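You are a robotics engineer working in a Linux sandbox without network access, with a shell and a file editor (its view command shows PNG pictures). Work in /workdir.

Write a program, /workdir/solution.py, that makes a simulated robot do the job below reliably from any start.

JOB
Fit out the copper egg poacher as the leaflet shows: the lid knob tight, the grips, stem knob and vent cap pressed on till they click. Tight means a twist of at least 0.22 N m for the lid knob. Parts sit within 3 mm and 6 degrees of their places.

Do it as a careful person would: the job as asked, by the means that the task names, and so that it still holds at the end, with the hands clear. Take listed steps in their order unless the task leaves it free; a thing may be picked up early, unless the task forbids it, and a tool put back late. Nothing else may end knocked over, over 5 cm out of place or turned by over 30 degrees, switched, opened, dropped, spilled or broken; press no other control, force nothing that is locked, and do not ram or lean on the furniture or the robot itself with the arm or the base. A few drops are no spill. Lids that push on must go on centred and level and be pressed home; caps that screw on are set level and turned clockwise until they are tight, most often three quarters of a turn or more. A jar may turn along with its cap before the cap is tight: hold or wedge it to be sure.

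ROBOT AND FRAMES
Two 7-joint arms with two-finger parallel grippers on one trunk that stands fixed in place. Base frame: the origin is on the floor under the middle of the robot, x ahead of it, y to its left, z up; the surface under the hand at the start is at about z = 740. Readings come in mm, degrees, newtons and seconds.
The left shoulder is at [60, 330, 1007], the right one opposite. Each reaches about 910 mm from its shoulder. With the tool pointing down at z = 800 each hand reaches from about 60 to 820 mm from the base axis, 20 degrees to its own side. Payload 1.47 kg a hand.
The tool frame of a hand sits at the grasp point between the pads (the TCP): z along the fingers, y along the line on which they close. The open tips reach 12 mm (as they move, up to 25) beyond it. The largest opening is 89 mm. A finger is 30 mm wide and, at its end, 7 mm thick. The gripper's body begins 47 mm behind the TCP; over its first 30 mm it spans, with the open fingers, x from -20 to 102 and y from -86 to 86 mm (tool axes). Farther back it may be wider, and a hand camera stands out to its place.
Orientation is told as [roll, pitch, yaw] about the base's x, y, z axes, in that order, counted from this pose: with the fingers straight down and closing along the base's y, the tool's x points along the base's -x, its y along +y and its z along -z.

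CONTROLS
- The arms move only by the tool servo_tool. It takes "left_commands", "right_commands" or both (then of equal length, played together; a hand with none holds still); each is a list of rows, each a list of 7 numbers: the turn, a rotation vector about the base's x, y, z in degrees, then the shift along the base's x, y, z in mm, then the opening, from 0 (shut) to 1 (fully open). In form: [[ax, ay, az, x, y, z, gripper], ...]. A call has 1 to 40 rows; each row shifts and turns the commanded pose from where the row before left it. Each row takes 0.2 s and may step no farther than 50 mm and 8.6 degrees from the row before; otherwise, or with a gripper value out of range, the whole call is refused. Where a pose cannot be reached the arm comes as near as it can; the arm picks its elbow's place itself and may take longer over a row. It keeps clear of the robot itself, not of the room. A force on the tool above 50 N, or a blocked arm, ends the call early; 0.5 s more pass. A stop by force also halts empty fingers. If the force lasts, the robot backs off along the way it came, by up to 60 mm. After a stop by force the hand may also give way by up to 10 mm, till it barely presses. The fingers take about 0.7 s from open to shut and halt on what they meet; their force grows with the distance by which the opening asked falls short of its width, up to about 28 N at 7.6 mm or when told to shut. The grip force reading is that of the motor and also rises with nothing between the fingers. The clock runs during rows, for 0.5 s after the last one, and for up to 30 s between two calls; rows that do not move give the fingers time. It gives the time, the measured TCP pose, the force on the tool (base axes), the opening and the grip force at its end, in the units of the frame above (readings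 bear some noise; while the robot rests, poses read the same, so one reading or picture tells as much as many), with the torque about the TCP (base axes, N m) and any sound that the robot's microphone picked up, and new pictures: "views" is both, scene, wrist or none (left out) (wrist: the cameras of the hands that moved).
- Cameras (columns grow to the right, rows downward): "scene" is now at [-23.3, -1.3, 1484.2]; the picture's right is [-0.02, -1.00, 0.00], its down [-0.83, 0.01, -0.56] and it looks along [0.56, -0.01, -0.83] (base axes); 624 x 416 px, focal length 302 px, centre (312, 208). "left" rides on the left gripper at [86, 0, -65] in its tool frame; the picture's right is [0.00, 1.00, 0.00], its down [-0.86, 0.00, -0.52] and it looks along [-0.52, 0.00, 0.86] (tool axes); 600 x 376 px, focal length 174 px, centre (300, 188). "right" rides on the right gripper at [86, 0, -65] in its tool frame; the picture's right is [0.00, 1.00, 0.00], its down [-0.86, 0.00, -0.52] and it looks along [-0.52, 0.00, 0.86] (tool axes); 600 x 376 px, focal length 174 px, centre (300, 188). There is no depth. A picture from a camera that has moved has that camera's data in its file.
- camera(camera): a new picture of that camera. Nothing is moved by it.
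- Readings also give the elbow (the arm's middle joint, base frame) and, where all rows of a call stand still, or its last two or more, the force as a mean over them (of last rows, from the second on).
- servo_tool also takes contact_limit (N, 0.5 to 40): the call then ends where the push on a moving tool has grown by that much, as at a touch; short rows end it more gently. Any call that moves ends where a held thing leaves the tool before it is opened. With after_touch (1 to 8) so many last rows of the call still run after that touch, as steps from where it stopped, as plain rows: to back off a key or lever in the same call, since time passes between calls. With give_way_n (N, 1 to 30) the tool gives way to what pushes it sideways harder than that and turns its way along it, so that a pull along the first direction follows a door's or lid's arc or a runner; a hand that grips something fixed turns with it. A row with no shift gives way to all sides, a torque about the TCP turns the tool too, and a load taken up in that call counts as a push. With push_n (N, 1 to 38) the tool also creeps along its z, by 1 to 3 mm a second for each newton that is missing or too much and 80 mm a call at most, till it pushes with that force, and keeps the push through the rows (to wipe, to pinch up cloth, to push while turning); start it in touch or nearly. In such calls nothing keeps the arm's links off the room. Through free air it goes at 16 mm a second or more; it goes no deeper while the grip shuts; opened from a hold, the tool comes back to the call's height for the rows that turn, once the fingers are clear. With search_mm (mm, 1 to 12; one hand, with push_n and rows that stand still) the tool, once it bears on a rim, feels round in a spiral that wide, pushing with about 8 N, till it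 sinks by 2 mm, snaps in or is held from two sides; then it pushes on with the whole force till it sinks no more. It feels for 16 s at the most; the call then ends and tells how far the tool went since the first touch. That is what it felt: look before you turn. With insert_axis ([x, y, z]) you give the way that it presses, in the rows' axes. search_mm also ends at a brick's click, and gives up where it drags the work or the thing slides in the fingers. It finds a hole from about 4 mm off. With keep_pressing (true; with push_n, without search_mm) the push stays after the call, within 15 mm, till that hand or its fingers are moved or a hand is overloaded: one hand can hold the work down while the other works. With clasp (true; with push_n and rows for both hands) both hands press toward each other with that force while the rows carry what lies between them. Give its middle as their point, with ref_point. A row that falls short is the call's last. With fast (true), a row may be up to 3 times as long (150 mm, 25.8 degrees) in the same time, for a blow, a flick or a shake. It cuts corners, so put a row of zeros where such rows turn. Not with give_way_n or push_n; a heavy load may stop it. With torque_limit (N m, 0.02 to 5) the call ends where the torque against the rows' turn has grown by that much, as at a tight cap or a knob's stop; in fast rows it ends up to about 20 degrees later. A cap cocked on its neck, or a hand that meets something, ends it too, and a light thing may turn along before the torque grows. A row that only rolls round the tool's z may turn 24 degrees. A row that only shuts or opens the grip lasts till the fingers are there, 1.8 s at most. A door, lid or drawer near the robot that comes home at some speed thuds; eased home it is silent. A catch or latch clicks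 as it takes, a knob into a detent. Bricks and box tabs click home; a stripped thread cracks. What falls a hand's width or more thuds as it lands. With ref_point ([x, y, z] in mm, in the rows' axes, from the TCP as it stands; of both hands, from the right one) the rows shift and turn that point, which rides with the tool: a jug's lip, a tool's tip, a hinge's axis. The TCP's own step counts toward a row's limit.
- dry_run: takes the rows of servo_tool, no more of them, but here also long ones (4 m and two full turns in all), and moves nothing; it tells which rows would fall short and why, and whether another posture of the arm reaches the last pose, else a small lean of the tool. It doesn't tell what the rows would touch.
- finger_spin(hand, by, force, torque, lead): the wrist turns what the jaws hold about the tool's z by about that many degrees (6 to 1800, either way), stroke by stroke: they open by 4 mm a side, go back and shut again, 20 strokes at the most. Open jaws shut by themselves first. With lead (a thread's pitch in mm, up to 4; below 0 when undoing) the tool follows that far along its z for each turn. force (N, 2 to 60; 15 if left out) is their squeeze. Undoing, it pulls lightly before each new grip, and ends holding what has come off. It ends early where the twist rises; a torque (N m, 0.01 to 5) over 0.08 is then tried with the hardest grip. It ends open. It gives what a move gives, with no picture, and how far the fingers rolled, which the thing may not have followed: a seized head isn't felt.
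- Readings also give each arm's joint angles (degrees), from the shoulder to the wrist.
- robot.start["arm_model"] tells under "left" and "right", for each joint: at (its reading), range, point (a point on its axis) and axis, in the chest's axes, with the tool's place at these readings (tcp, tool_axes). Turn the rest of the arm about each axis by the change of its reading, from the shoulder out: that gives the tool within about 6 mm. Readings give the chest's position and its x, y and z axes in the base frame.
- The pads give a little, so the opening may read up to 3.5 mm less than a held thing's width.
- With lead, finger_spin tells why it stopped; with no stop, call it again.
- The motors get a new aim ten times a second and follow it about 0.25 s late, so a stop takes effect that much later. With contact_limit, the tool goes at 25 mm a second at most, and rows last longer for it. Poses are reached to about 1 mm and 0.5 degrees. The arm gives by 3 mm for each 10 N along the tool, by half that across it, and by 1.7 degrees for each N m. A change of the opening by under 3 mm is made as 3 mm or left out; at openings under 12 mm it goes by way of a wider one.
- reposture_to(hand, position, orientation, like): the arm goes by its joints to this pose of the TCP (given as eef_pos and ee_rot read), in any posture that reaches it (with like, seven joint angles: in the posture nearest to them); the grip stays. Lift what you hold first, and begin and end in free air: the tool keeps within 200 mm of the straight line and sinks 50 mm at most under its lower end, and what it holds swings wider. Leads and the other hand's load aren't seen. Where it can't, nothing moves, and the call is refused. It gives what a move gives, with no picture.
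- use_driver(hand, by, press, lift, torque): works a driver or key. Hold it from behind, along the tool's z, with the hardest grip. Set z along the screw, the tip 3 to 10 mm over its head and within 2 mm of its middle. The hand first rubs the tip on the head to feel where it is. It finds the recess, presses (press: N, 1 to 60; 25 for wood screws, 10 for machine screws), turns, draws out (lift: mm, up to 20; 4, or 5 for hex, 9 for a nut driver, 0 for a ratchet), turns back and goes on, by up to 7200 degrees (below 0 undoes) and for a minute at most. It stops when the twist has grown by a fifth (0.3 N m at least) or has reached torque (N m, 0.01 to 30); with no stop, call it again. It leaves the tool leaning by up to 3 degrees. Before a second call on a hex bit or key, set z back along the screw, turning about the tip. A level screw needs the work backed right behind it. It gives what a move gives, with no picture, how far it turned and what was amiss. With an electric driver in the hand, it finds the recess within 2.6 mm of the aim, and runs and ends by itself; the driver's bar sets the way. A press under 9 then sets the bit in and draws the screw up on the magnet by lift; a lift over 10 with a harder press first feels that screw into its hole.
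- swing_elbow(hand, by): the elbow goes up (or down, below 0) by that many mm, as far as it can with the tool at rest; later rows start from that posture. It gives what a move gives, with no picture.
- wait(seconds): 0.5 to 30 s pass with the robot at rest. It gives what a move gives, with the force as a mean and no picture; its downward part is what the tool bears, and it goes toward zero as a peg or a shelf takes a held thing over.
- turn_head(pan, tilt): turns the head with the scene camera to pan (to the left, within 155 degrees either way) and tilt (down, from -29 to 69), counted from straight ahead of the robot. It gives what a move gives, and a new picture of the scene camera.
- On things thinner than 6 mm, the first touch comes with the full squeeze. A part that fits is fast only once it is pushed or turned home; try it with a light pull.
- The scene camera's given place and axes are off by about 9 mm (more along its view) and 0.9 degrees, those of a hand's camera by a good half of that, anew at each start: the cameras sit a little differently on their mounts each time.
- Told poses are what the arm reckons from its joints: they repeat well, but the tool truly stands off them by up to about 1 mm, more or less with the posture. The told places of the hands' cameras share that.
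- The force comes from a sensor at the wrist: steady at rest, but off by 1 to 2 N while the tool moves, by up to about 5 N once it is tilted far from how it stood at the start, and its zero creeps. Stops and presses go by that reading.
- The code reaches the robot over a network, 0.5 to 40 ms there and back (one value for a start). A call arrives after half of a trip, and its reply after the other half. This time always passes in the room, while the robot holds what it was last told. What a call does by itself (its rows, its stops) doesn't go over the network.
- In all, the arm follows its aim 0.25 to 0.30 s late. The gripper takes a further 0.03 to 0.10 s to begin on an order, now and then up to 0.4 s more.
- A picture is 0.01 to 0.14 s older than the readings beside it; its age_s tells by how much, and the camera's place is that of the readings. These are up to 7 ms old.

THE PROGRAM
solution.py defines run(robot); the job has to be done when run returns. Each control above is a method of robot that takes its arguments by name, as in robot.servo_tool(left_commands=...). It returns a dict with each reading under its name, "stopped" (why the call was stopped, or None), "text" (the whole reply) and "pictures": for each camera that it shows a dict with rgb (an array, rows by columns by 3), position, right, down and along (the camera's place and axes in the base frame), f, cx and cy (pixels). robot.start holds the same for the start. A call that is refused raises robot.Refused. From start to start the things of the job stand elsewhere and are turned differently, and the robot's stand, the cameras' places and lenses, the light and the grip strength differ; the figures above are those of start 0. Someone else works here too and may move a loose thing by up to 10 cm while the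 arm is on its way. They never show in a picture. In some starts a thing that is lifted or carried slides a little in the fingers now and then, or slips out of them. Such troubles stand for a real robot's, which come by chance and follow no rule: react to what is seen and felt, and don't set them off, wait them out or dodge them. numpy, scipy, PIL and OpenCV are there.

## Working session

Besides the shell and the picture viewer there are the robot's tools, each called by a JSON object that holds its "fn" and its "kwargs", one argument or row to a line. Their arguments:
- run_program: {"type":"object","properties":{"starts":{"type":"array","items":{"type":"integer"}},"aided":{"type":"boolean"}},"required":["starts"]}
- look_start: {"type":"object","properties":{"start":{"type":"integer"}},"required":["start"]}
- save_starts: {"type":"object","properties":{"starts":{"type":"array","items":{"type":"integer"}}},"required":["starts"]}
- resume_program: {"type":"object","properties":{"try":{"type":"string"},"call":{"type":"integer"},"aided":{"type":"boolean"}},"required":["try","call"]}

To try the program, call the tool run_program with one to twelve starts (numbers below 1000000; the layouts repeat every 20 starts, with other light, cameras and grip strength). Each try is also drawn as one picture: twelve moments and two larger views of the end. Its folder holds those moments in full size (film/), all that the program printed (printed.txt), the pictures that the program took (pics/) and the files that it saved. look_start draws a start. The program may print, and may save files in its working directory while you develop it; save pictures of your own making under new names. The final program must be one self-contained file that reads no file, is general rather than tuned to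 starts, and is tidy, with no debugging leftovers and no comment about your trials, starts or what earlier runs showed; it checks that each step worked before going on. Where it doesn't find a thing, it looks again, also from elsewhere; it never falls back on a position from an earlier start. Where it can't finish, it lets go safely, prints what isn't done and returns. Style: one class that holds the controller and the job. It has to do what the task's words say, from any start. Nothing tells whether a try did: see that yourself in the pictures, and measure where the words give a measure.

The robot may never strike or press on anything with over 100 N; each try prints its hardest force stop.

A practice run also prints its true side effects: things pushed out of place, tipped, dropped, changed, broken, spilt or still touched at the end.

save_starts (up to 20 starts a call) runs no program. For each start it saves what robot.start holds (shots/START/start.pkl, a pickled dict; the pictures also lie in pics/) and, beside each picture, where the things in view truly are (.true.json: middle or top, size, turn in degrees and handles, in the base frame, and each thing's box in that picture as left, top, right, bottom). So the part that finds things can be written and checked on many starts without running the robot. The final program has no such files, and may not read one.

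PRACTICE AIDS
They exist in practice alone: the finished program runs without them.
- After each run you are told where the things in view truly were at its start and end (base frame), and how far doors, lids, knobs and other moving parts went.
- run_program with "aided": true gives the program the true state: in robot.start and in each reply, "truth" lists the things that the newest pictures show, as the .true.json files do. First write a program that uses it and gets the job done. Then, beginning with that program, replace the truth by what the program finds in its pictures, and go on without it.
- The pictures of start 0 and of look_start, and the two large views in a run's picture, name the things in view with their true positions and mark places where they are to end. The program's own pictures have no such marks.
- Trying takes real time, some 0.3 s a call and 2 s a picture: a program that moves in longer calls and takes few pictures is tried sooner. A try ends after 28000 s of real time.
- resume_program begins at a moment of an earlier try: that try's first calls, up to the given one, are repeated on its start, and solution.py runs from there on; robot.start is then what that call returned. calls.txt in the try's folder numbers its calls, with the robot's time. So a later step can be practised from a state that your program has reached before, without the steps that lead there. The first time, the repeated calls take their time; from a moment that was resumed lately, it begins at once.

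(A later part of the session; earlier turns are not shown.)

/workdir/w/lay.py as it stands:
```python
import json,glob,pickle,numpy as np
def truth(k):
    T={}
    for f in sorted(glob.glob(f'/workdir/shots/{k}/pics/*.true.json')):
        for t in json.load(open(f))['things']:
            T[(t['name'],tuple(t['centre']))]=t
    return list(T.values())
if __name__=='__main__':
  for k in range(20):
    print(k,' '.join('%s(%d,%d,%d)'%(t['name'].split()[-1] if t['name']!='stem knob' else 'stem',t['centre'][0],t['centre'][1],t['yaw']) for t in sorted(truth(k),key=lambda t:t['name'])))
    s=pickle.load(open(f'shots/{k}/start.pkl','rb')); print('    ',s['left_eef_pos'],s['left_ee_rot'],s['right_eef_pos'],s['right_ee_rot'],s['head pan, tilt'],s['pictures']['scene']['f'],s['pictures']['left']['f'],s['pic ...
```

```bash
cd /workdir; cat src/40_plan.py src/50_work.py
```

```text
    # ------------------------------------------------------------------ planning

    def within_reach(self, hand, points):
        distance = np.linalg.norm(np.asarray(points)[..., :2] - self.arms[hand].point[0][:2], axis=-1)
        return (distance > NEAREST) & (distance < FARTHEST)

    def grasp(self, hand, thing, hold, yaw, pitch=0.0, pose=None):
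        """A way to take hold of a thing, or None if the hand can't get there."""
        pose = thing.pose if pose is None else pose
        width, tips, turn = hold
        lean = abs(math.sin(math.radians(pitch)))
        pad = [-7 * np.sign(pitch), 0, fingertip(width)]
        place = pose[:3] + (tips + 8 * lean) * UP - tool_axes(yaw, pitch) @ pad
        over = place + (thing.kind.posts[:, 2].max() - tips + 12 + 15 * lean) * UP
        joints = self.posture(hand, place, yaw, pitch)
        if joints is None or self.posture(hand, over, yaw, pitch) is None:
            return None
        if (place + tool_axes(yaw, pitch) @ [102, 0, -47])[2] < TABLE + 15:
            return None
        skip = [thing] + (self.assembly() if thing.base is not None else [])
        for opening in (width + 14, width + 7):
            gap = self.clearance(hand, joints, opening, skip)
            if gap > 3:
                return Record(hand=hand, thing=thing, width=width, turn=turn, yaw=yaw, pitch=pitch, place=place,
                              over=over, opening=opening, hold=hold,
                              cost=-min(gap, 20) - opening + width + abs(pitch) + abs(joints[6]) / 60
                              + apart(place, self.arms[hand].point[0]) / 50)
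        return None

    def grasps(self, hand, thing, holds, pitches=(0.0,), pose=None):
        """All ways for a hand to take hold of a thing, the best first."""
        pose = thing.pose if pose is None else pose
        if apart(pose, self.arms[hand].point[0]) > 900:
            return []
        found = [self.grasp(hand, thing, hold, yaw, pitch, pose) for hold in holds for pitch in pitches
                 for yaw in (range(0, 360, 30) if hold[2] is None else pose[3] + hold[2] + np.array([0, 180]))]
        return sorted((grasp for grasp in found if grasp is not None), key=lambda grasp: grasp.cost)

    def open_places(self, task):
        """The places of a step that are still empty, in the frame of their base."""
        if task.kind is LID:
            pan = self.fitted(PAN)[0].pose
            return [max(task.places, key=lambda place: heading(pan[3] + place[3]) @ [-1, -1, 0])]
        return [place for place in task.places if all(apart(place, part.local) > 20 for part in self.fitted(task.kind))]

    def setting(self, hand, task, place, turn):
        """The cost and yaw of the best way to fit a part that is held with this turn against the hand."""
        base = self.fitted(task.base)[0]
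        goal, (width, tips, _) = within(base.pose, place), task.holds[0]
        seat = goal[:3] + (tips + fingertip(width)) * UP
        azimuth = bearing(goal[:3] - self.arms[hand].point[0])
        if task.fixing == "screw":
            yaws = [azimuth - 25]
        else:
            yaws = goal[3] - turn * (task.kind.period > 0) + np.arange(0, 360, task.kind.period or 30)
        skip = [thing for thing in self.assembly() if task.kind is not VENT_CAP or thing.kind is not LID_KNOB]
        options = []
        for yaw in yaws:
            joints = self.posture(hand, seat, yaw)
            if joints is not None and self.posture(hand, seat + (task.entry + 12) * UP, yaw) is not None:
                gap = self.clearance(hand, joints, width + 8, skip + [part.thing for part in self.held.values() if part])
                if gap > 3:
                    options.append((-min(gap, 20) + abs(joints[6]) / 60 + apart(seat, self.arms[hand].point[0]) / 50, yaw))
        return min(options, default=None)

    def plan(self, task, things, hands=SIDES, pose=None):
        """The best way to take one of these parts straight to a place, or None."""
        plans = []
        for thing in things:
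            for hand in hands:
                for grasp in self.grasps(hand, thing, task.holds[:1], pose=pose)[:6]:
                    for place in self.open_places(task):
                        option = self.setting(hand, task, place, (thing.pose if pose is None else pose)[3] - grasp.yaw)
                        if option is not None:
                            plans.append(Record(grasp=grasp, place=place, cost=grasp.cost + option[0]))
        return min(plans, key=lambda plan: plan.cost, default=None)

    def free_spots(self, thing, near, keep_out=None):
        """Places on the table with room for a part and for the fingers, the nearest first."""
        radius = thing.kind.spot[3]
        spots = box(range(200, 760, 15), range(-520, 521, 15), [TABLE])
        spots = spots[self.on_table(spots, radius + 25)]
        gaps = self.room(spots, [thing]) - radius
        if keep_out is not None:
            reserved = np.linalg.norm(spots[:, None, :2] - keep_out[:, :2], axis=2) - keep_out[:, 3]
            gaps = np.minimum(gaps, reserved.min(1) - radius)
        cost = np.linalg.norm(spots[:, :2] - near[:2], axis=1) - 6 * np.minimum(gaps, 45)
        return spots[gaps > 6][np.argsort(cost[gaps > 6])]

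    def landing(self, grasp, turn, near, keep_out=None, onward=True):
        """A free spot to set down a part held in this way, from where it can be fitted."""
        thing, task = grasp.thing, STEP_OF[grasp.thing.kind.name]
        spots = self.free_spots(thing, near, keep_out)
        handy = self.within_reach(grasp.hand, spots)
        if onward:
            goals = [within(self.fitted(task.base)[0].pose, place) for place in self.open_places(task)]
            handy &= np.any([self.within_reach(hand, spots) & self.within_reach(hand, goals).any() for hand in SIDES], 0)
        tried = []
        for spot in spots[handy]:
            if len(tried) == 12:
                break
            if any(apart(spot, other) < 40 for other in tried):
                continue
            tried.append(spot)
            for yaw in grasp.yaw + np.array([0, 45, -45, 90, -90, 135, -135, 180]):
                pose = np.r_[spot, yaw + turn]
                there = self.grasp(grasp.hand, thing, grasp.hold, yaw, grasp.pitch, pose)
                if there is not None and (not onward or self.plan(task, [thing], pose=pose) is not None):
                    there.pose = pose
                    return there
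        return None

    def plan_shift(self, things, hands=SIDES, keep_out=None):
        """A way to shift one of these parts to a better spot: a grasp and a landing, or None."""
        for pitches in ((0,), (-12, 12), (-24, 24), (-34, 34)):
            grasps = [grasp for thing in things for hand in hands
                      for grasp in self.grasps(hand, thing, STEP_OF[thing.kind.name].holds, pitches)]
            for grasp in sorted(grasps, key=lambda grasp: grasp.cost)[:4]:
                pose = grasp.thing.pose
                landing = self.landing(grasp, pose[3] - grasp.yaw, pose, keep_out, onward=keep_out is None)
                if landing is not None:
                    return grasp, landing
        return None

    def handy(self, pan):
        """Whether both hands reach the middle of a pan that stands there, and one or the other all of it."""
        places = placed([(LUG, 0, 0), (-LUG, 0, 0), (VENT, 0, 0), (-VENT, 0, 0), *HOLES], pan)
        return (all(self.within_reach(hand, pan) for hand in SIDES)
                and np.any([self.within_reach(hand, places) for hand in SIDES], 0).all())

    def plan_slide(self):
        """The easiest way to slide the pan within reach by a lug, with the parts that are in its way."""
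        pan, options = self.fitted(PAN)[0], []
        loose = self.loose()
        for change in np.c_[box(range(-260, 161, 20), range(-200, 201, 20), [0]).repeat(5, 0),
                            np.tile([0, 45, -45, 90, -90], 22 * 21)]:
            goal = pan.pose + change
            if not (all(self.handy(goal + [dx, 0, 0, 0]) for dx in (-15, 15)) and self.on_table(goal, 140)):
                continue
            poses = pan.pose + np.linspace(0, 1, 9)[:, None] * change
            swept = np.vstack([np.c_[placed(PAN.posts[:, :3], pose), PAN.posts[:, 3]] for pose in poses])
            if (self.room(swept[:, :3] * [1, 1, 0] + (TABLE + 50) * UP, self.things) - swept[:, 3]).min() < 0:
                continue
            in_way = [thing for thing in loose if (np.linalg.norm(swept[:, :2] - thing.pose[:2], axis=1)
                                                   - swept[:, 3]).min() < thing.kind.spot[3] + 6]
            options.append(Record(poses=poses, swept=swept, in_way=in_way,
                                  cost=math.hypot(*change[:2]) + abs(change[3]) / 2 + 120 * len(in_way)))
        for option in sorted(options, key=lambda option: option.cost)[:40]:
            for hand in SIDES:
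                for lug in STEP_OF[GRIP.name].places:
                    gripped = all(apart(lug, place) > 1 for place in self.open_places(STEP_OF[GRIP.name]))
                    width, tips = (56.2, LUG_TOP + 2) if gripped else (47.0, LUG_TOP - 10)
                    for turn in (0, 180):
                        local = np.array([lug[0] * 1.03, 0, tips + fingertip(width), turn])
                        path = [within(pose, local) for pose in option.poses]
                        postures = [self.posture(hand, pose[:3], pose[3]) for pose in path]
                        if (all(joints is not None for joints in postures)
                                and np.ptp([joints[6] for joints in postures]) < 160
                                and all(self.clearance(hand, joints, width + 14, self.assembly() + option.in_way) > 4
                                        for joints in postures)):
                            return Record(hand=hand, width=width, local=local, **vars(option))
        return None

    # ---------------------------------------------------------- taking and leaving

    def examine(self, grasp):
        """Measures a part from close by, just before it is taken."""
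        hand, thing = grasp.hand, grasp.thing
        self.make_way_for(hand)
        self.set_opening(hand, grasp.opening)
        views = self.look(hand, thing, grasp.yaw)
        before = thing.pose
        pose, score = self.locate(views, thing.kind, before)
        if score > 0.5:
            thing.pose = pose
        self.review(views)
        if score <= 0.5:
            self.things = without(self.things, thing)
        if score <= 0.5 or apart(pose, before) > 12:
            raise RuntimeError(f"the {thing.kind.name} isn't where it was")
        if thing.kind is CUP and grasp.turn is not None and abs(wrap(pose[3] - grasp.yaw, 180)) > 25:
            raise RuntimeError("the egg cup's tab isn't where it was")
        thing.pose = pose

    def close_on(self, hand, name, width, place, over, yaw, pitch=0.0):
        """Lowers the open fingers round something and shuts them."""
        opening = self.opening[hand]
        self.travel(hand, over, yaw, pitch)
        if not self.feel_to(hand, place):
            self.set_opening(hand, 0.0)
            if abs(self.width(hand) - width) < 3:
                return
            self.set_opening(hand, opening)
        self.servo(hand, (over[2] - self.tcp(hand)[2]) * UP)
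        raise RuntimeError(f"the {hand} hand missed the {name}")

    def take(self, grasp):
        hand, thing = grasp.hand, grasp.thing
        self.set_opening(hand, grasp.opening)
        self.close_on(hand, thing.kind.name, grasp.width, grasp.place, grasp.over, grasp.yaw, grasp.pitch)
        axes = tool_axes(grasp.yaw, grasp.pitch)
        offset = (thing.pose[:3] - self.tcp(hand)) @ axes * [1, 0, 1]
        turn = thing.pose[3] - self.yaw(hand)
        if thing.kind is GRIP:
            turn -= wrap(turn, 90)
        points = np.vstack([rings((radius, 0), (radius, top), at=(x, y), count=24) for x, y, top, radius in thing.kind.posts])
        self.held[hand] = Record(thing=thing, grasp=grasp, width=self.width(hand), offset=offset, turn=turn,
                                 outline=offset + placed(points, [0, 0, 0, grasp.yaw + turn]) @ axes)
        thing.base = None
        self.servo(hand, (30 + thing.pose[2] - TABLE) * UP)

    def let_go(self, hand, pose, spread=12.0):
        """Takes the push off a part, opens the fingers and draws them clear of it."""
        load = self.held[hand]
        if self.push(hand) > 5:
            self.servo(hand, 0.25 * self.push(hand) * UP)
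        self.held[hand] = None
        load.thing.pose = pose
        self.set_opening(hand, load.width + spread)
        tops = [thing.pose[2] + thing.kind.posts[:, 2].max() for thing in self.things if apart(thing.pose, pose) < 100]
        self.servo(hand, (max(tops) + 40 - self.tcp(hand)[2]) * UP)

    def set_down(self, landing):
        hand = landing.hand
        place = landing.pose[:3] - tool_axes(landing.yaw, landing.pitch) @ self.held[hand].offset
        self.travel(hand, place + 20 * UP, landing.yaw, landing.pitch)
        self.feel_to(hand, place - 1.5 * UP)
        self.let_go(hand, landing.pose, landing.opening - landing.width)

    def shift(self, things, keep_out=None):
        """Moves one of these parts to a spot where it is easier to take, or out of the way."""
        plan = self.plan_shift(things, keep_out=keep_out)
        if plan is not None:
            self.examine(plan[0])
            plan = self.plan_shift([plan[0].thing], [plan[0].hand], keep_out)
        if plan is None:
            raise RuntimeError(f"no hand can get hold of the {things[0].kind.name}")
        self.take(plan[0])
        self.set_down(plan[1])

    # --------------------------------------------------------------- the poacher

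    def sight_poacher(self, views):
        """Measures where the poacher stands; it has to be about where it was."""
        anchor = self.anchor()
        pose, score = self.fit(views, anchor.shapes, anchor.pose, (7, 3, 1.5, 1.5))
        if score < 0.25:
            raise RuntimeError("the poacher isn't where it was")
        self.relocate_poacher(pose)

    def find_poacher(self, hand=None):
        """Looks at the poacher with an empty hand, and for it if it has moved."""
        hand = hand or min(SIDES, key=lambda hand: apart(self.anchor().pose, self.arms[hand].point[0]))
        self.make_way_for(hand)
        for wider in (False, True):
            views = self.look(hand, self.anchor(), self.fitted(PAN)[0].pose[3] + 90)
            if without([self.anchor()], *self.review(views)):
                return self.sight_poacher(views)
            if wider:
                self.survey()
        raise RuntimeError("the poacher isn't where it was")

    def bring_pan_near(self):
        """Slides the pan by a lug if the hands can't work on it where it stands."""
        for _ in range(8):
            plan = None if self.handy(self.fitted(PAN)[0].pose) else self.plan_slide()
            if plan is None:
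                return
            if plan.in_way:
                self.shift(plan.in_way, keep_out=plan.swept)
                continue
            hand, pan = plan.hand, self.fitted(PAN)[0]
            self.set_opening(hand, plan.width + 14)
            self.find_poacher(hand)
            if apart(pan.pose, plan.poses[0]) > 6:
                continue
            start = within(pan.pose, plan.local)
            self.close_on(hand, "pan", plan.width, start[:3], start[:3] + 40 * UP, start[3])
            path = [within(pose + pan.pose - plan.poses[0], plan.local) for pose in plan.poses]
            for move in np.diff(path, axis=0):
                if self.servo(hand, move[:3], move[3], stride=5, contact_limit=20):
                    break
            self.relocate(pan, within(np.r_[self.tcp(hand)[:2], start[2], self.yaw(hand)],
                                      relative(plan.local, np.zeros(4))))
            self.set_opening(hand, plan.width + 14)
            self.servo(hand, 45 * UP)
            self.find_poacher(hand)

    # ------------------------------------------------------------------- fitting

    def lower_in(self, hand, task, seat, yaw):
        """Lowers a part onto its place; where it lands on an edge, it tries a little to each side."""
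        nudges = [np.zeros(3)] + [radius * heading(yaw + angle) for radius in (0.9, 1.8)
                                  for angle in (0, 180, 90, 270, 45, 225, 135, 315)]
        above = seat + (task.entry + 4) * UP
        for nudge in nudges:
            self.travel(hand, above + nudge, yaw)
            self.feel_to(hand, seat + nudge + (task.rest - 2) * UP)
            if self.tcp(hand)[2] < seat[2] + task.rest + 1.7:
                return
            self.servo(hand, (above[2] + 8 - self.tcp(hand)[2]) * UP)
        raise RuntimeError(f"the {task.kind.name} doesn't go in")

    def press_home(self, hand):
        """Pushes harder and harder until a click is heard."""
        for force in range(11, 30, 3):
            self.servo(hand, rest=3, push_n=force)
            if self.heard_click():
                return True
        return False

    def grip_anew(self, hand, yaw):
        """Opens the fingers round the knob, turns the hand back and shuts them again; gives the twist read when free."""
        load, place = self.held[hand], self.tcp(hand)
        self.held[hand] = None
        self.opening[hand] = load.width + 12
        self.servo(hand, 0.3 * max(self.push(hand), 0) * UP, rest=2)
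        self.swing(hand, self.posture(hand, place, yaw, roll_limit=172))
        free = self.twist(hand)
        self.set_opening(hand, 0.0)
        self.held[hand] = load
        return free

    def screw_home(self, hand, seat, yaw):
        """Turns the knob down its thread stroke by stroke, then tightens it by feel."""
        for _ in range(9):
            stopped = self.servo(hand, turn=-310, push_n=10, torque_limit=0.08)
            free = self.grip_anew(hand, yaw)
            if stopped and self.tcp(hand)[2] < seat[2] + 1.2:
                break
        for count in range(40):
            self.servo(hand, turn=-3, rest=2, push_n=15 + count // 4)
            if self.twist(hand) - free > TIGHT:
                self.servo(hand, rest=2, push_n=15 + count // 4)
                if self.twist(hand) - free > TIGHT - 0.03:
                    self.servo(hand, turn=2)
                    return True
        return False

    def fit_part(self, task):
        """Takes one part of a step to its place and fixes it there."""
        if not self.loose(task.kind):
            self.survey()
            if not self.loose(task.kind):
                raise RuntimeError(f"no {task.kind.name} is to be seen")
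        self.bring_pan_near()
        if self.plan(task, self.loose(task.kind)) is None:
            self.shift(self.loose(task.kind))
        plan = self.plan(task, self.loose(task.kind))
        if plan is not None:
            self.examine(plan.grasp)
            plan = self.plan(task, [plan.grasp.thing], [plan.grasp.hand])
        if plan is None:
            raise RuntimeError(f"the {task.kind.name} is hard to get at")
        hand, part, base = plan.grasp.hand, plan.grasp.thing, self.fitted(task.base)[0]
        self.take(plan.grasp)
        load = self.held[hand]
        option = self.setting(hand, task, plan.place, load.turn)
        if option is None:
            raise RuntimeError(f"the {task.kind.name} can't be brought to its place")
        views = self.look(hand, self.anchor(), option[1], at=within(base.pose, plan.place))
        self.sight_poacher(views)
        if task.kind is STEM_KNOB:
            self.measure(views, base, lift=False)
        goal = within(base.pose, plan.place)
        yaw = option[1] + (wrap(goal[3] - load.turn - option[1], task.kind.period) if task.kind.period else 0)
        seat = goal[:3] - tool_axes(yaw) @ load.offset
        self.lower_in(hand, task, seat, yaw)
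        fixed = True
        if task.fixing == "press":
            fixed = self.press_home(hand)
        elif task.fixing == "screw":
            fixed = self.screw_home(hand, seat, yaw)
        part.base, part.local, part.shapes = base, plan.place, task.seated
        self.let_go(hand, goal, spread=6 if task.kind is CUP else 12)
        if task.kind is GRIP:
            base.shapes = PAN.body + [outline("black", placed(GRIP_SHAPE, grip.local)) for grip in self.fitted(GRIP)] + [
                mark for mark in PAN.marks if all(mark.points[0, 0] * grip.local[0] < 0 for grip in self.fitted(GRIP))]
        if task.kind is LID:
            part.shapes = task.seated
        views = self.look(hand, self.anchor(), yaw, at=goal)
        self.sight_poacher(views)
        self.measure(views, part, lift=True)
        if not fixed:
            print("not fixed")

    def measure(self, views, part, lift):
        """Measures how a fitted part sits on its base."""
        pose, score = self.fit(views, part.shapes, part.pose, (4, 2, 1.5), (1, 1, lift, part.kind.period > 0))
        if score > 0.5 and part.kind is RACK:
            part.local = relative(part.base.pose, np.r_[pose[:2], part.pose[2:3], pose[3]])
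            self.relocate(part, within(part.base.pose, part.local))
        return pose, score

    # ------------------------------------------------------------------- the job

    def recover(self):
        """Sets down whatever a hand still holds, and looks where the poacher is."""
        for hand, load in self.held.items():
            if load is not None:
                landing = self.landing(load.grasp, load.turn, load.thing.pose, onward=False)
                if landing is None:
                    raise RuntimeError(f"there is no room to set down the {load.thing.kind.name}")
                self.set_down(landing)
        if self.anchor() is not None:
            self.find_poacher()

    def work(self):
        self.survey()
        for task in STEPS:
            setbacks, troubled = 0, False
            while len(self.fitted(task.kind)) < task.kind.count:
                try:
                    if troubled:
                        self.recover()
                    self.fit_part(task)
                    troubled = False
                except (RuntimeError, self.robot.Refused) as trouble:
                    print(f"setback: {trouble}")
                    setbacks, troubled = setbacks + 1, True
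                    if setbacks > 4:
                        raise
        for hand in SIDES:
            self.park(hand)


def run(robot):
    PoacherJob(robot).work()
```

```bash
cd /workdir; ls w runs; cat w/mk.sh w/dev_log.py w/off.py w/p.sh; cat w/dev_x.py
```

```text
runs:
002_start0
003_start4
004_start4
005_start4
006_start4
007_start4
008_start4
009_start4
010_start4
011_start4
012_start4
013_start4
014_start4
015_start4
016_start0
016_start9
017_start4
018_start101
018_start102
018_start103
018_start105
018_start106
018_start107
018_start108
018_start110
018_start111
018_start112
019_start0
020_start17
021_start17

w:
a.png
b.png
ba1.py
ba2.py
base.py
base2.py
dev_collect.py
dev_log.py
dev_x.py
geo.py
kin.py
lay.py
m0.png
m1.png
m2.png
m3.png
mk.sh
mount4.pkl
mounts.pkl
mounts0.pkl
mounts6.pkl
o1.txt
o2.txt
off.py
ov.py
p.sh
prof
shape.py
shelf.pkl
show.py
t.py
t2.py
#!/bin/bash
cd /workdir; cat src/[0-9]*.py w/dev_log.py "$@" > solution.py; python3 -m py_compile solution.py && echo built


import pickle, traceback, time as _time
np.set_printoptions(suppress=True, precision=2, linewidth=200)
_LOG = []
def _strip(x):
    return Record(kind=x.kind.name, pose=x.pose.copy(), fitted=x.base is not None)
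def _wrap(name, after):
    f = getattr(PoacherJob, name)
    def g(self, *a, **k):
        r = f(self, *a, **k); after(self, r, *a, **k); return r
    setattr(PoacherJob, name, g)
def _snap(j, v, cam):
    h = j.held.get(cam)
    _LOG.append(dict(cam=cam, f=v.f, axes=v.axes, origin=v.origin, centre=v.centre, mounts=dict(j.mounts), things=[_strip(t) for t in j.things], leaflet=j.leaflet, table=j.table,
        held=None if h is None else dict(kind=h.thing.kind.name, offset=h.offset, turn=h.turn, outline=h.outline, width=h.width), truth=j.last_truth,
        state={k: x for k, x in j.now.items() if k not in ('pictures', 'arm_model', 'truth')}))
def _say(j, *a): print('%5.0f #%d' % (j.now['t'], len(_LOG)), *a, flush=True)
def _st(j, h): return '%s y%.1f F%s T%.2f w%.1f' % (j.tcp(h), j.yaw(h), np.array(j.now[h + '_wrist_force']), j.twist(h), j.width(h))
_wrap('snap', _snap)
_wrap('survey', lambda j, r: _say(j, 'survey', ' '.join('%s(%.0f,%.0f,%.0f)' % (t.kind.name.split()[0], *t.pose[[0, 1, 3]]) for t in j.things), 'leaflet', j.leaflet))
_wrap('take', lambda j, r, g: _say(j, 'took', g.thing.kind.name, g.hand, g.thing.pose, 'yaw %.0f pitch %.0f' % (g.yaw, g.pitch), 'off', j.held[g.hand].offset, 'w', j.held[g.hand].width))
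_wrap('set_down', lambda j, r, l: _say(j, 'set down', l.pose))
_wrap('lower_in', lambda j, r, h, task, seat, yaw: _say(j, '  in', j.tcp(h) - seat, 'F', np.array(j.now[h + '_wrist_force'])))
_wrap('press_home', lambda j, r, h: _say(j, '  pressed', r, _st(j, h)))
_wrap('screw_home', lambda j, r, h, *a: _say(j, '  screwed', r, _st(j, h)))
_wrap('grip_anew', lambda j, r, h, *a: _say(j, '    regrip', r, _st(j, h)))
_wrap('measure', lambda j, r, v, p, lift: _say(j, '  sits', p.kind.name, relative(p.base.pose, r[0]), '%.2f' % r[1]))
_fit = PoacherJob.fit
def _fit2(self, *a, **k):
    self.last_fit = _fit(self, *a, **k); return self.last_fit
PoacherJob.fit = _fit2
_sp = PoacherJob.sight_poacher
def _sp2(j, views):
    p = j.anchor().pose.copy()
    try: _sp(j, views)
    finally: _say(j, '  poacher', j.last_fit[0], 'd', j.last_fit[0] - p, '%.2f' % j.last_fit[1])
PoacherJob.sight_poacher = _sp2
_note = PoacherJob.note
def _note2(j, h, reply, aim=None):
    heard = [l for l in reply['text'].splitlines() if l.startswith('heard') and 'snap' not in l]
    if heard or reply['stopped'] and not any(w in reply['stopped'] for w in ('as much as was asked', 'torque', 'twist')):
        _say(j, '    !', reply['stopped'], heard, reply[h + '_eef_pos'])
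    return _note(j, h, reply, aim)
PoacherJob.note = _note2
def _snap2(self, camera):
    o = self.robot.camera(camera=camera); self.last_truth = o.get('truth')
    v = self.develop(camera, o['pictures'][camera]); _snap(self, v, camera)
    h = self.held.get(camera)
    if h is not None and self.last_truth:
        c = [t for t in self.last_truth if h.thing.kind.name in t['name'] and apart(t['centre'], self.tcp(camera)) < 15 and t['foot_top_z'][0] > self.tcp(camera)[2] - 70]
        if c:
            t = c[-1]; d = (np.r_[t['centre'][:2], t['foot_top_z'][0]] - self.tcp(camera)) @ self.axes(camera) - h.offset
            if np.abs(d).max() > 1.3 or t['tilt']: _say(self, '    slid', d, 'tilt', t['tilt'])
    return v
PoacherJob.snap = _snap2
_run = run
def run(robot):
    t0 = _time.process_time()
    try: _run(robot)
    except Exception: print(traceback.format_exc(limit=-3)[-700:])
    print('cpu %.0f' % (_time.process_time() - t0))
    pickle.dump(_LOG, open('log.pkl', 'wb'))
import sys,glob,pickle,time,types,os; sys.path.insert(0,'w')
from show import crop,grid
from lay import truth
exec(''.join(open(f).read() for f in sorted(glob.glob('src/[0-9]*.py'))))
np.set_printoptions(suppress=True,precision=2,linewidth=200)
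NAMES={'copper pan':PAN,'cup rack':RACK,'egg cup':CUP,'copper lid':LID,'brass knob collar':COLLAR,'side grip':GRIP,'stem knob':STEM_KNOB,'lid knob':LID_KNOB,'vent cap':VENT_CAP}
def load(run):
    d=glob.glob('runs/'+run+'*')[0]; L=pickle.load(open(d+'/log.pkl','rb'))
    k=int(d.split('start')[1]); s=pickle.load(open(f'shots/{k%20}/start.pkl','rb'))
    j=PoacherJob(types.SimpleNamespace(start=s)); return j,L,k
def dev(j,p):
    j.now=p['state']; return j.develop(p['cam'],p)
def terr(T,what,pose):
    c=[t for t in T if NAMES.get(t['name']) is what]
    if not c: return np.full(3,99.)
    t=min(c,key=lambda t:apart(t['centre'],pose))
    return np.r_[pose[:2]-t['centre'][:2],wrap(pose[3]-t['yaw'],what.period) if what.period else 0]
def draw(j,v,items,c=None,k=1,w=600,h=376,tag='',rot=True,gain=1.0):
    c=v.centre if c is None else (j.project(v,np.array(c[:3],float)) if len(c)>2 else np.array(c))
    rgb=v.rgb*(0.6+0.4*v.open[...,None])
    im=crop(dict(rgb=rgb.astype(np.uint8),tag=''),c,w,h,k,rot=False,gain=gain)
    for shapes,pose in items:
        for s in shapes:
            _,px,_=j.trace(v,s,pose,shapes)
            for q in (px-c)*k+[w/2,h/2]:
                if 0<=q[0]<w-1 and 0<=q[1]<h-1: im[int(round(q[1])),int(round(q[0]))]=(0,255,0)
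    if rot and v.camera!='scene': im=cv2.rotate(im,cv2.ROTATE_180)
    cv2.putText(im,tag,(3,14),0,0.5,(0,255,255),1); return im
KIND={k.name:k for k in KINDS}
def load2(run):
    d=sorted(glob.glob('runs/'+run+'*'))[-1]; L=pickle.load(open(d+'/log.pkl','rb'))
    k=int(d.split('start')[1]); s=pickle.load(open(f'shots/{k%20}/start.pkl','rb'))
    F=[f for f in sorted(glob.glob(d+'/pics/*.png'),key=lambda f:int(os.path.basename(f).split('_')[0])) if not os.path.basename(f).startswith('000')]
    assert len(F)>=len(L),(len(F),len(L))
    for p,f in zip(L,F): p['file']=f; assert p['cam'] in f
    return PoacherJob(types.SimpleNamespace(start=s)),L
def view(j,p):
    j.now=p['state']; j.mounts=p['mounts']; j.table=p['table']; j.leaflet=p['leaflet']
    j.held={h:None for h in SIDES}
    if p['held']: j.held[p['cam']]=Record(**p['held'])
    pic=dict(rgb=cv2.imread(p['file'])[...,::-1],right=p['axes'][0],down=p['axes'][1],along=p['axes'][2],f=p['f'],position=p['origin'],cx=p['centre'][0]+.5,cy=p['centre'][1]+.5)
    return j.develop(p['cam'],pic)
def thing(p,name,fitted=None): return [t for t in p['things'] if t.kind==name and fitted in (None,t.fitted)]
def over(j,v,shapes,pose,c=None,k=1.3,w=780,h=490,tag='',win=2,gain=1.0):
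    c=v.centre if c is None else j.project(v,np.array(c[:3],float))
    a=draw(j,v,[],c,k,w,h,'',rot=False,gain=gain)
    for s in shapes:
        for q in (j.trace(v,s,pose,shapes)[1]-c)*k+[w/2,h/2]: cv2.circle(a,tuple(int(round(x)) for x in q),1,(0,255,0),-1)
    m=j.match(v,shapes,pose,win); r=j.misfit(m,pose)
    for q,e in zip((m.edges-c)*k+[w/2,h/2],r):
        if abs(e)>0.8: cv2.circle(a,tuple(int(round(x)) for x in q),1,(0,0,255),-1)
    a=cv2.rotate(a,cv2.ROTATE_180); cv2.putText(a,tag,(3,14),0,0.5,(0,255,255),1); return a
#!/bin/bash
d=$(ls -d runs/*_start* | tail -1); [ -n "$1" ] && d=$(ls -d runs/$1* | tail -1)
sed -E 's/"(left|right) joints allow[^"]*",? ?//g; s/\[\]$//' $d/printed.txt
np.set_printoptions(suppress=True, precision=2, linewidth=200)
def run(robot):
    j = PoacherJob(robot); h = 'right'; j.opening[h] = 0.0
    def say(tag, tr=False):
        s = ''
        if tr:
            T = robot.camera(camera=h)['truth']; s = ' '.join('%s%s/%d' % (t['name'].split()[-1], tuple(int(c) for c in t['centre']), t['yaw']) for t in T if t['name'] in ('copper pan', 'copper lid', 'lid knob'))
        print('%.0f' % j.now['t'], tag, j.tcp(h), j.yaw(h), j.now[h + '_wrist_force'], j.now[h + '_torque'], j.width(h), j.now[h + '_grasp_force'], (j.now['stopped'] or '')[:18], s)
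    yaw = j.yaw(h); say('start', 1)
    def regrip():
        p = j.tcp(h); j.opening[h] = 45; j.servo(h, 0.3 * max(j.push(h), 0) * UP, rest=2); say(' open')
        j.swing(h, j.posture(h, p, yaw, roll_limit=172)); j.set_opening(h, 0.0); say(' shut')
    for k in range(7):
        st = j.servo(h, turn=-310, push_n=5, torque_limit=0.12); say('turn', 1)
        regrip()
        if st: break
    j.servo(h, rest=4, push_n=12); say('push')
    rows = [[0, 0, -1.5, 0, 0, 0, 0]] * 40
    j.now = robot.servo_tool(right_commands=rows, push_n=12, torque_limit=0.28); say('final', 1); print(j.now['stopped'])
    j.now = robot.wait(seconds=1); say('wait')
    j.servo(h, rest=4, push_n=12); say('push')
```

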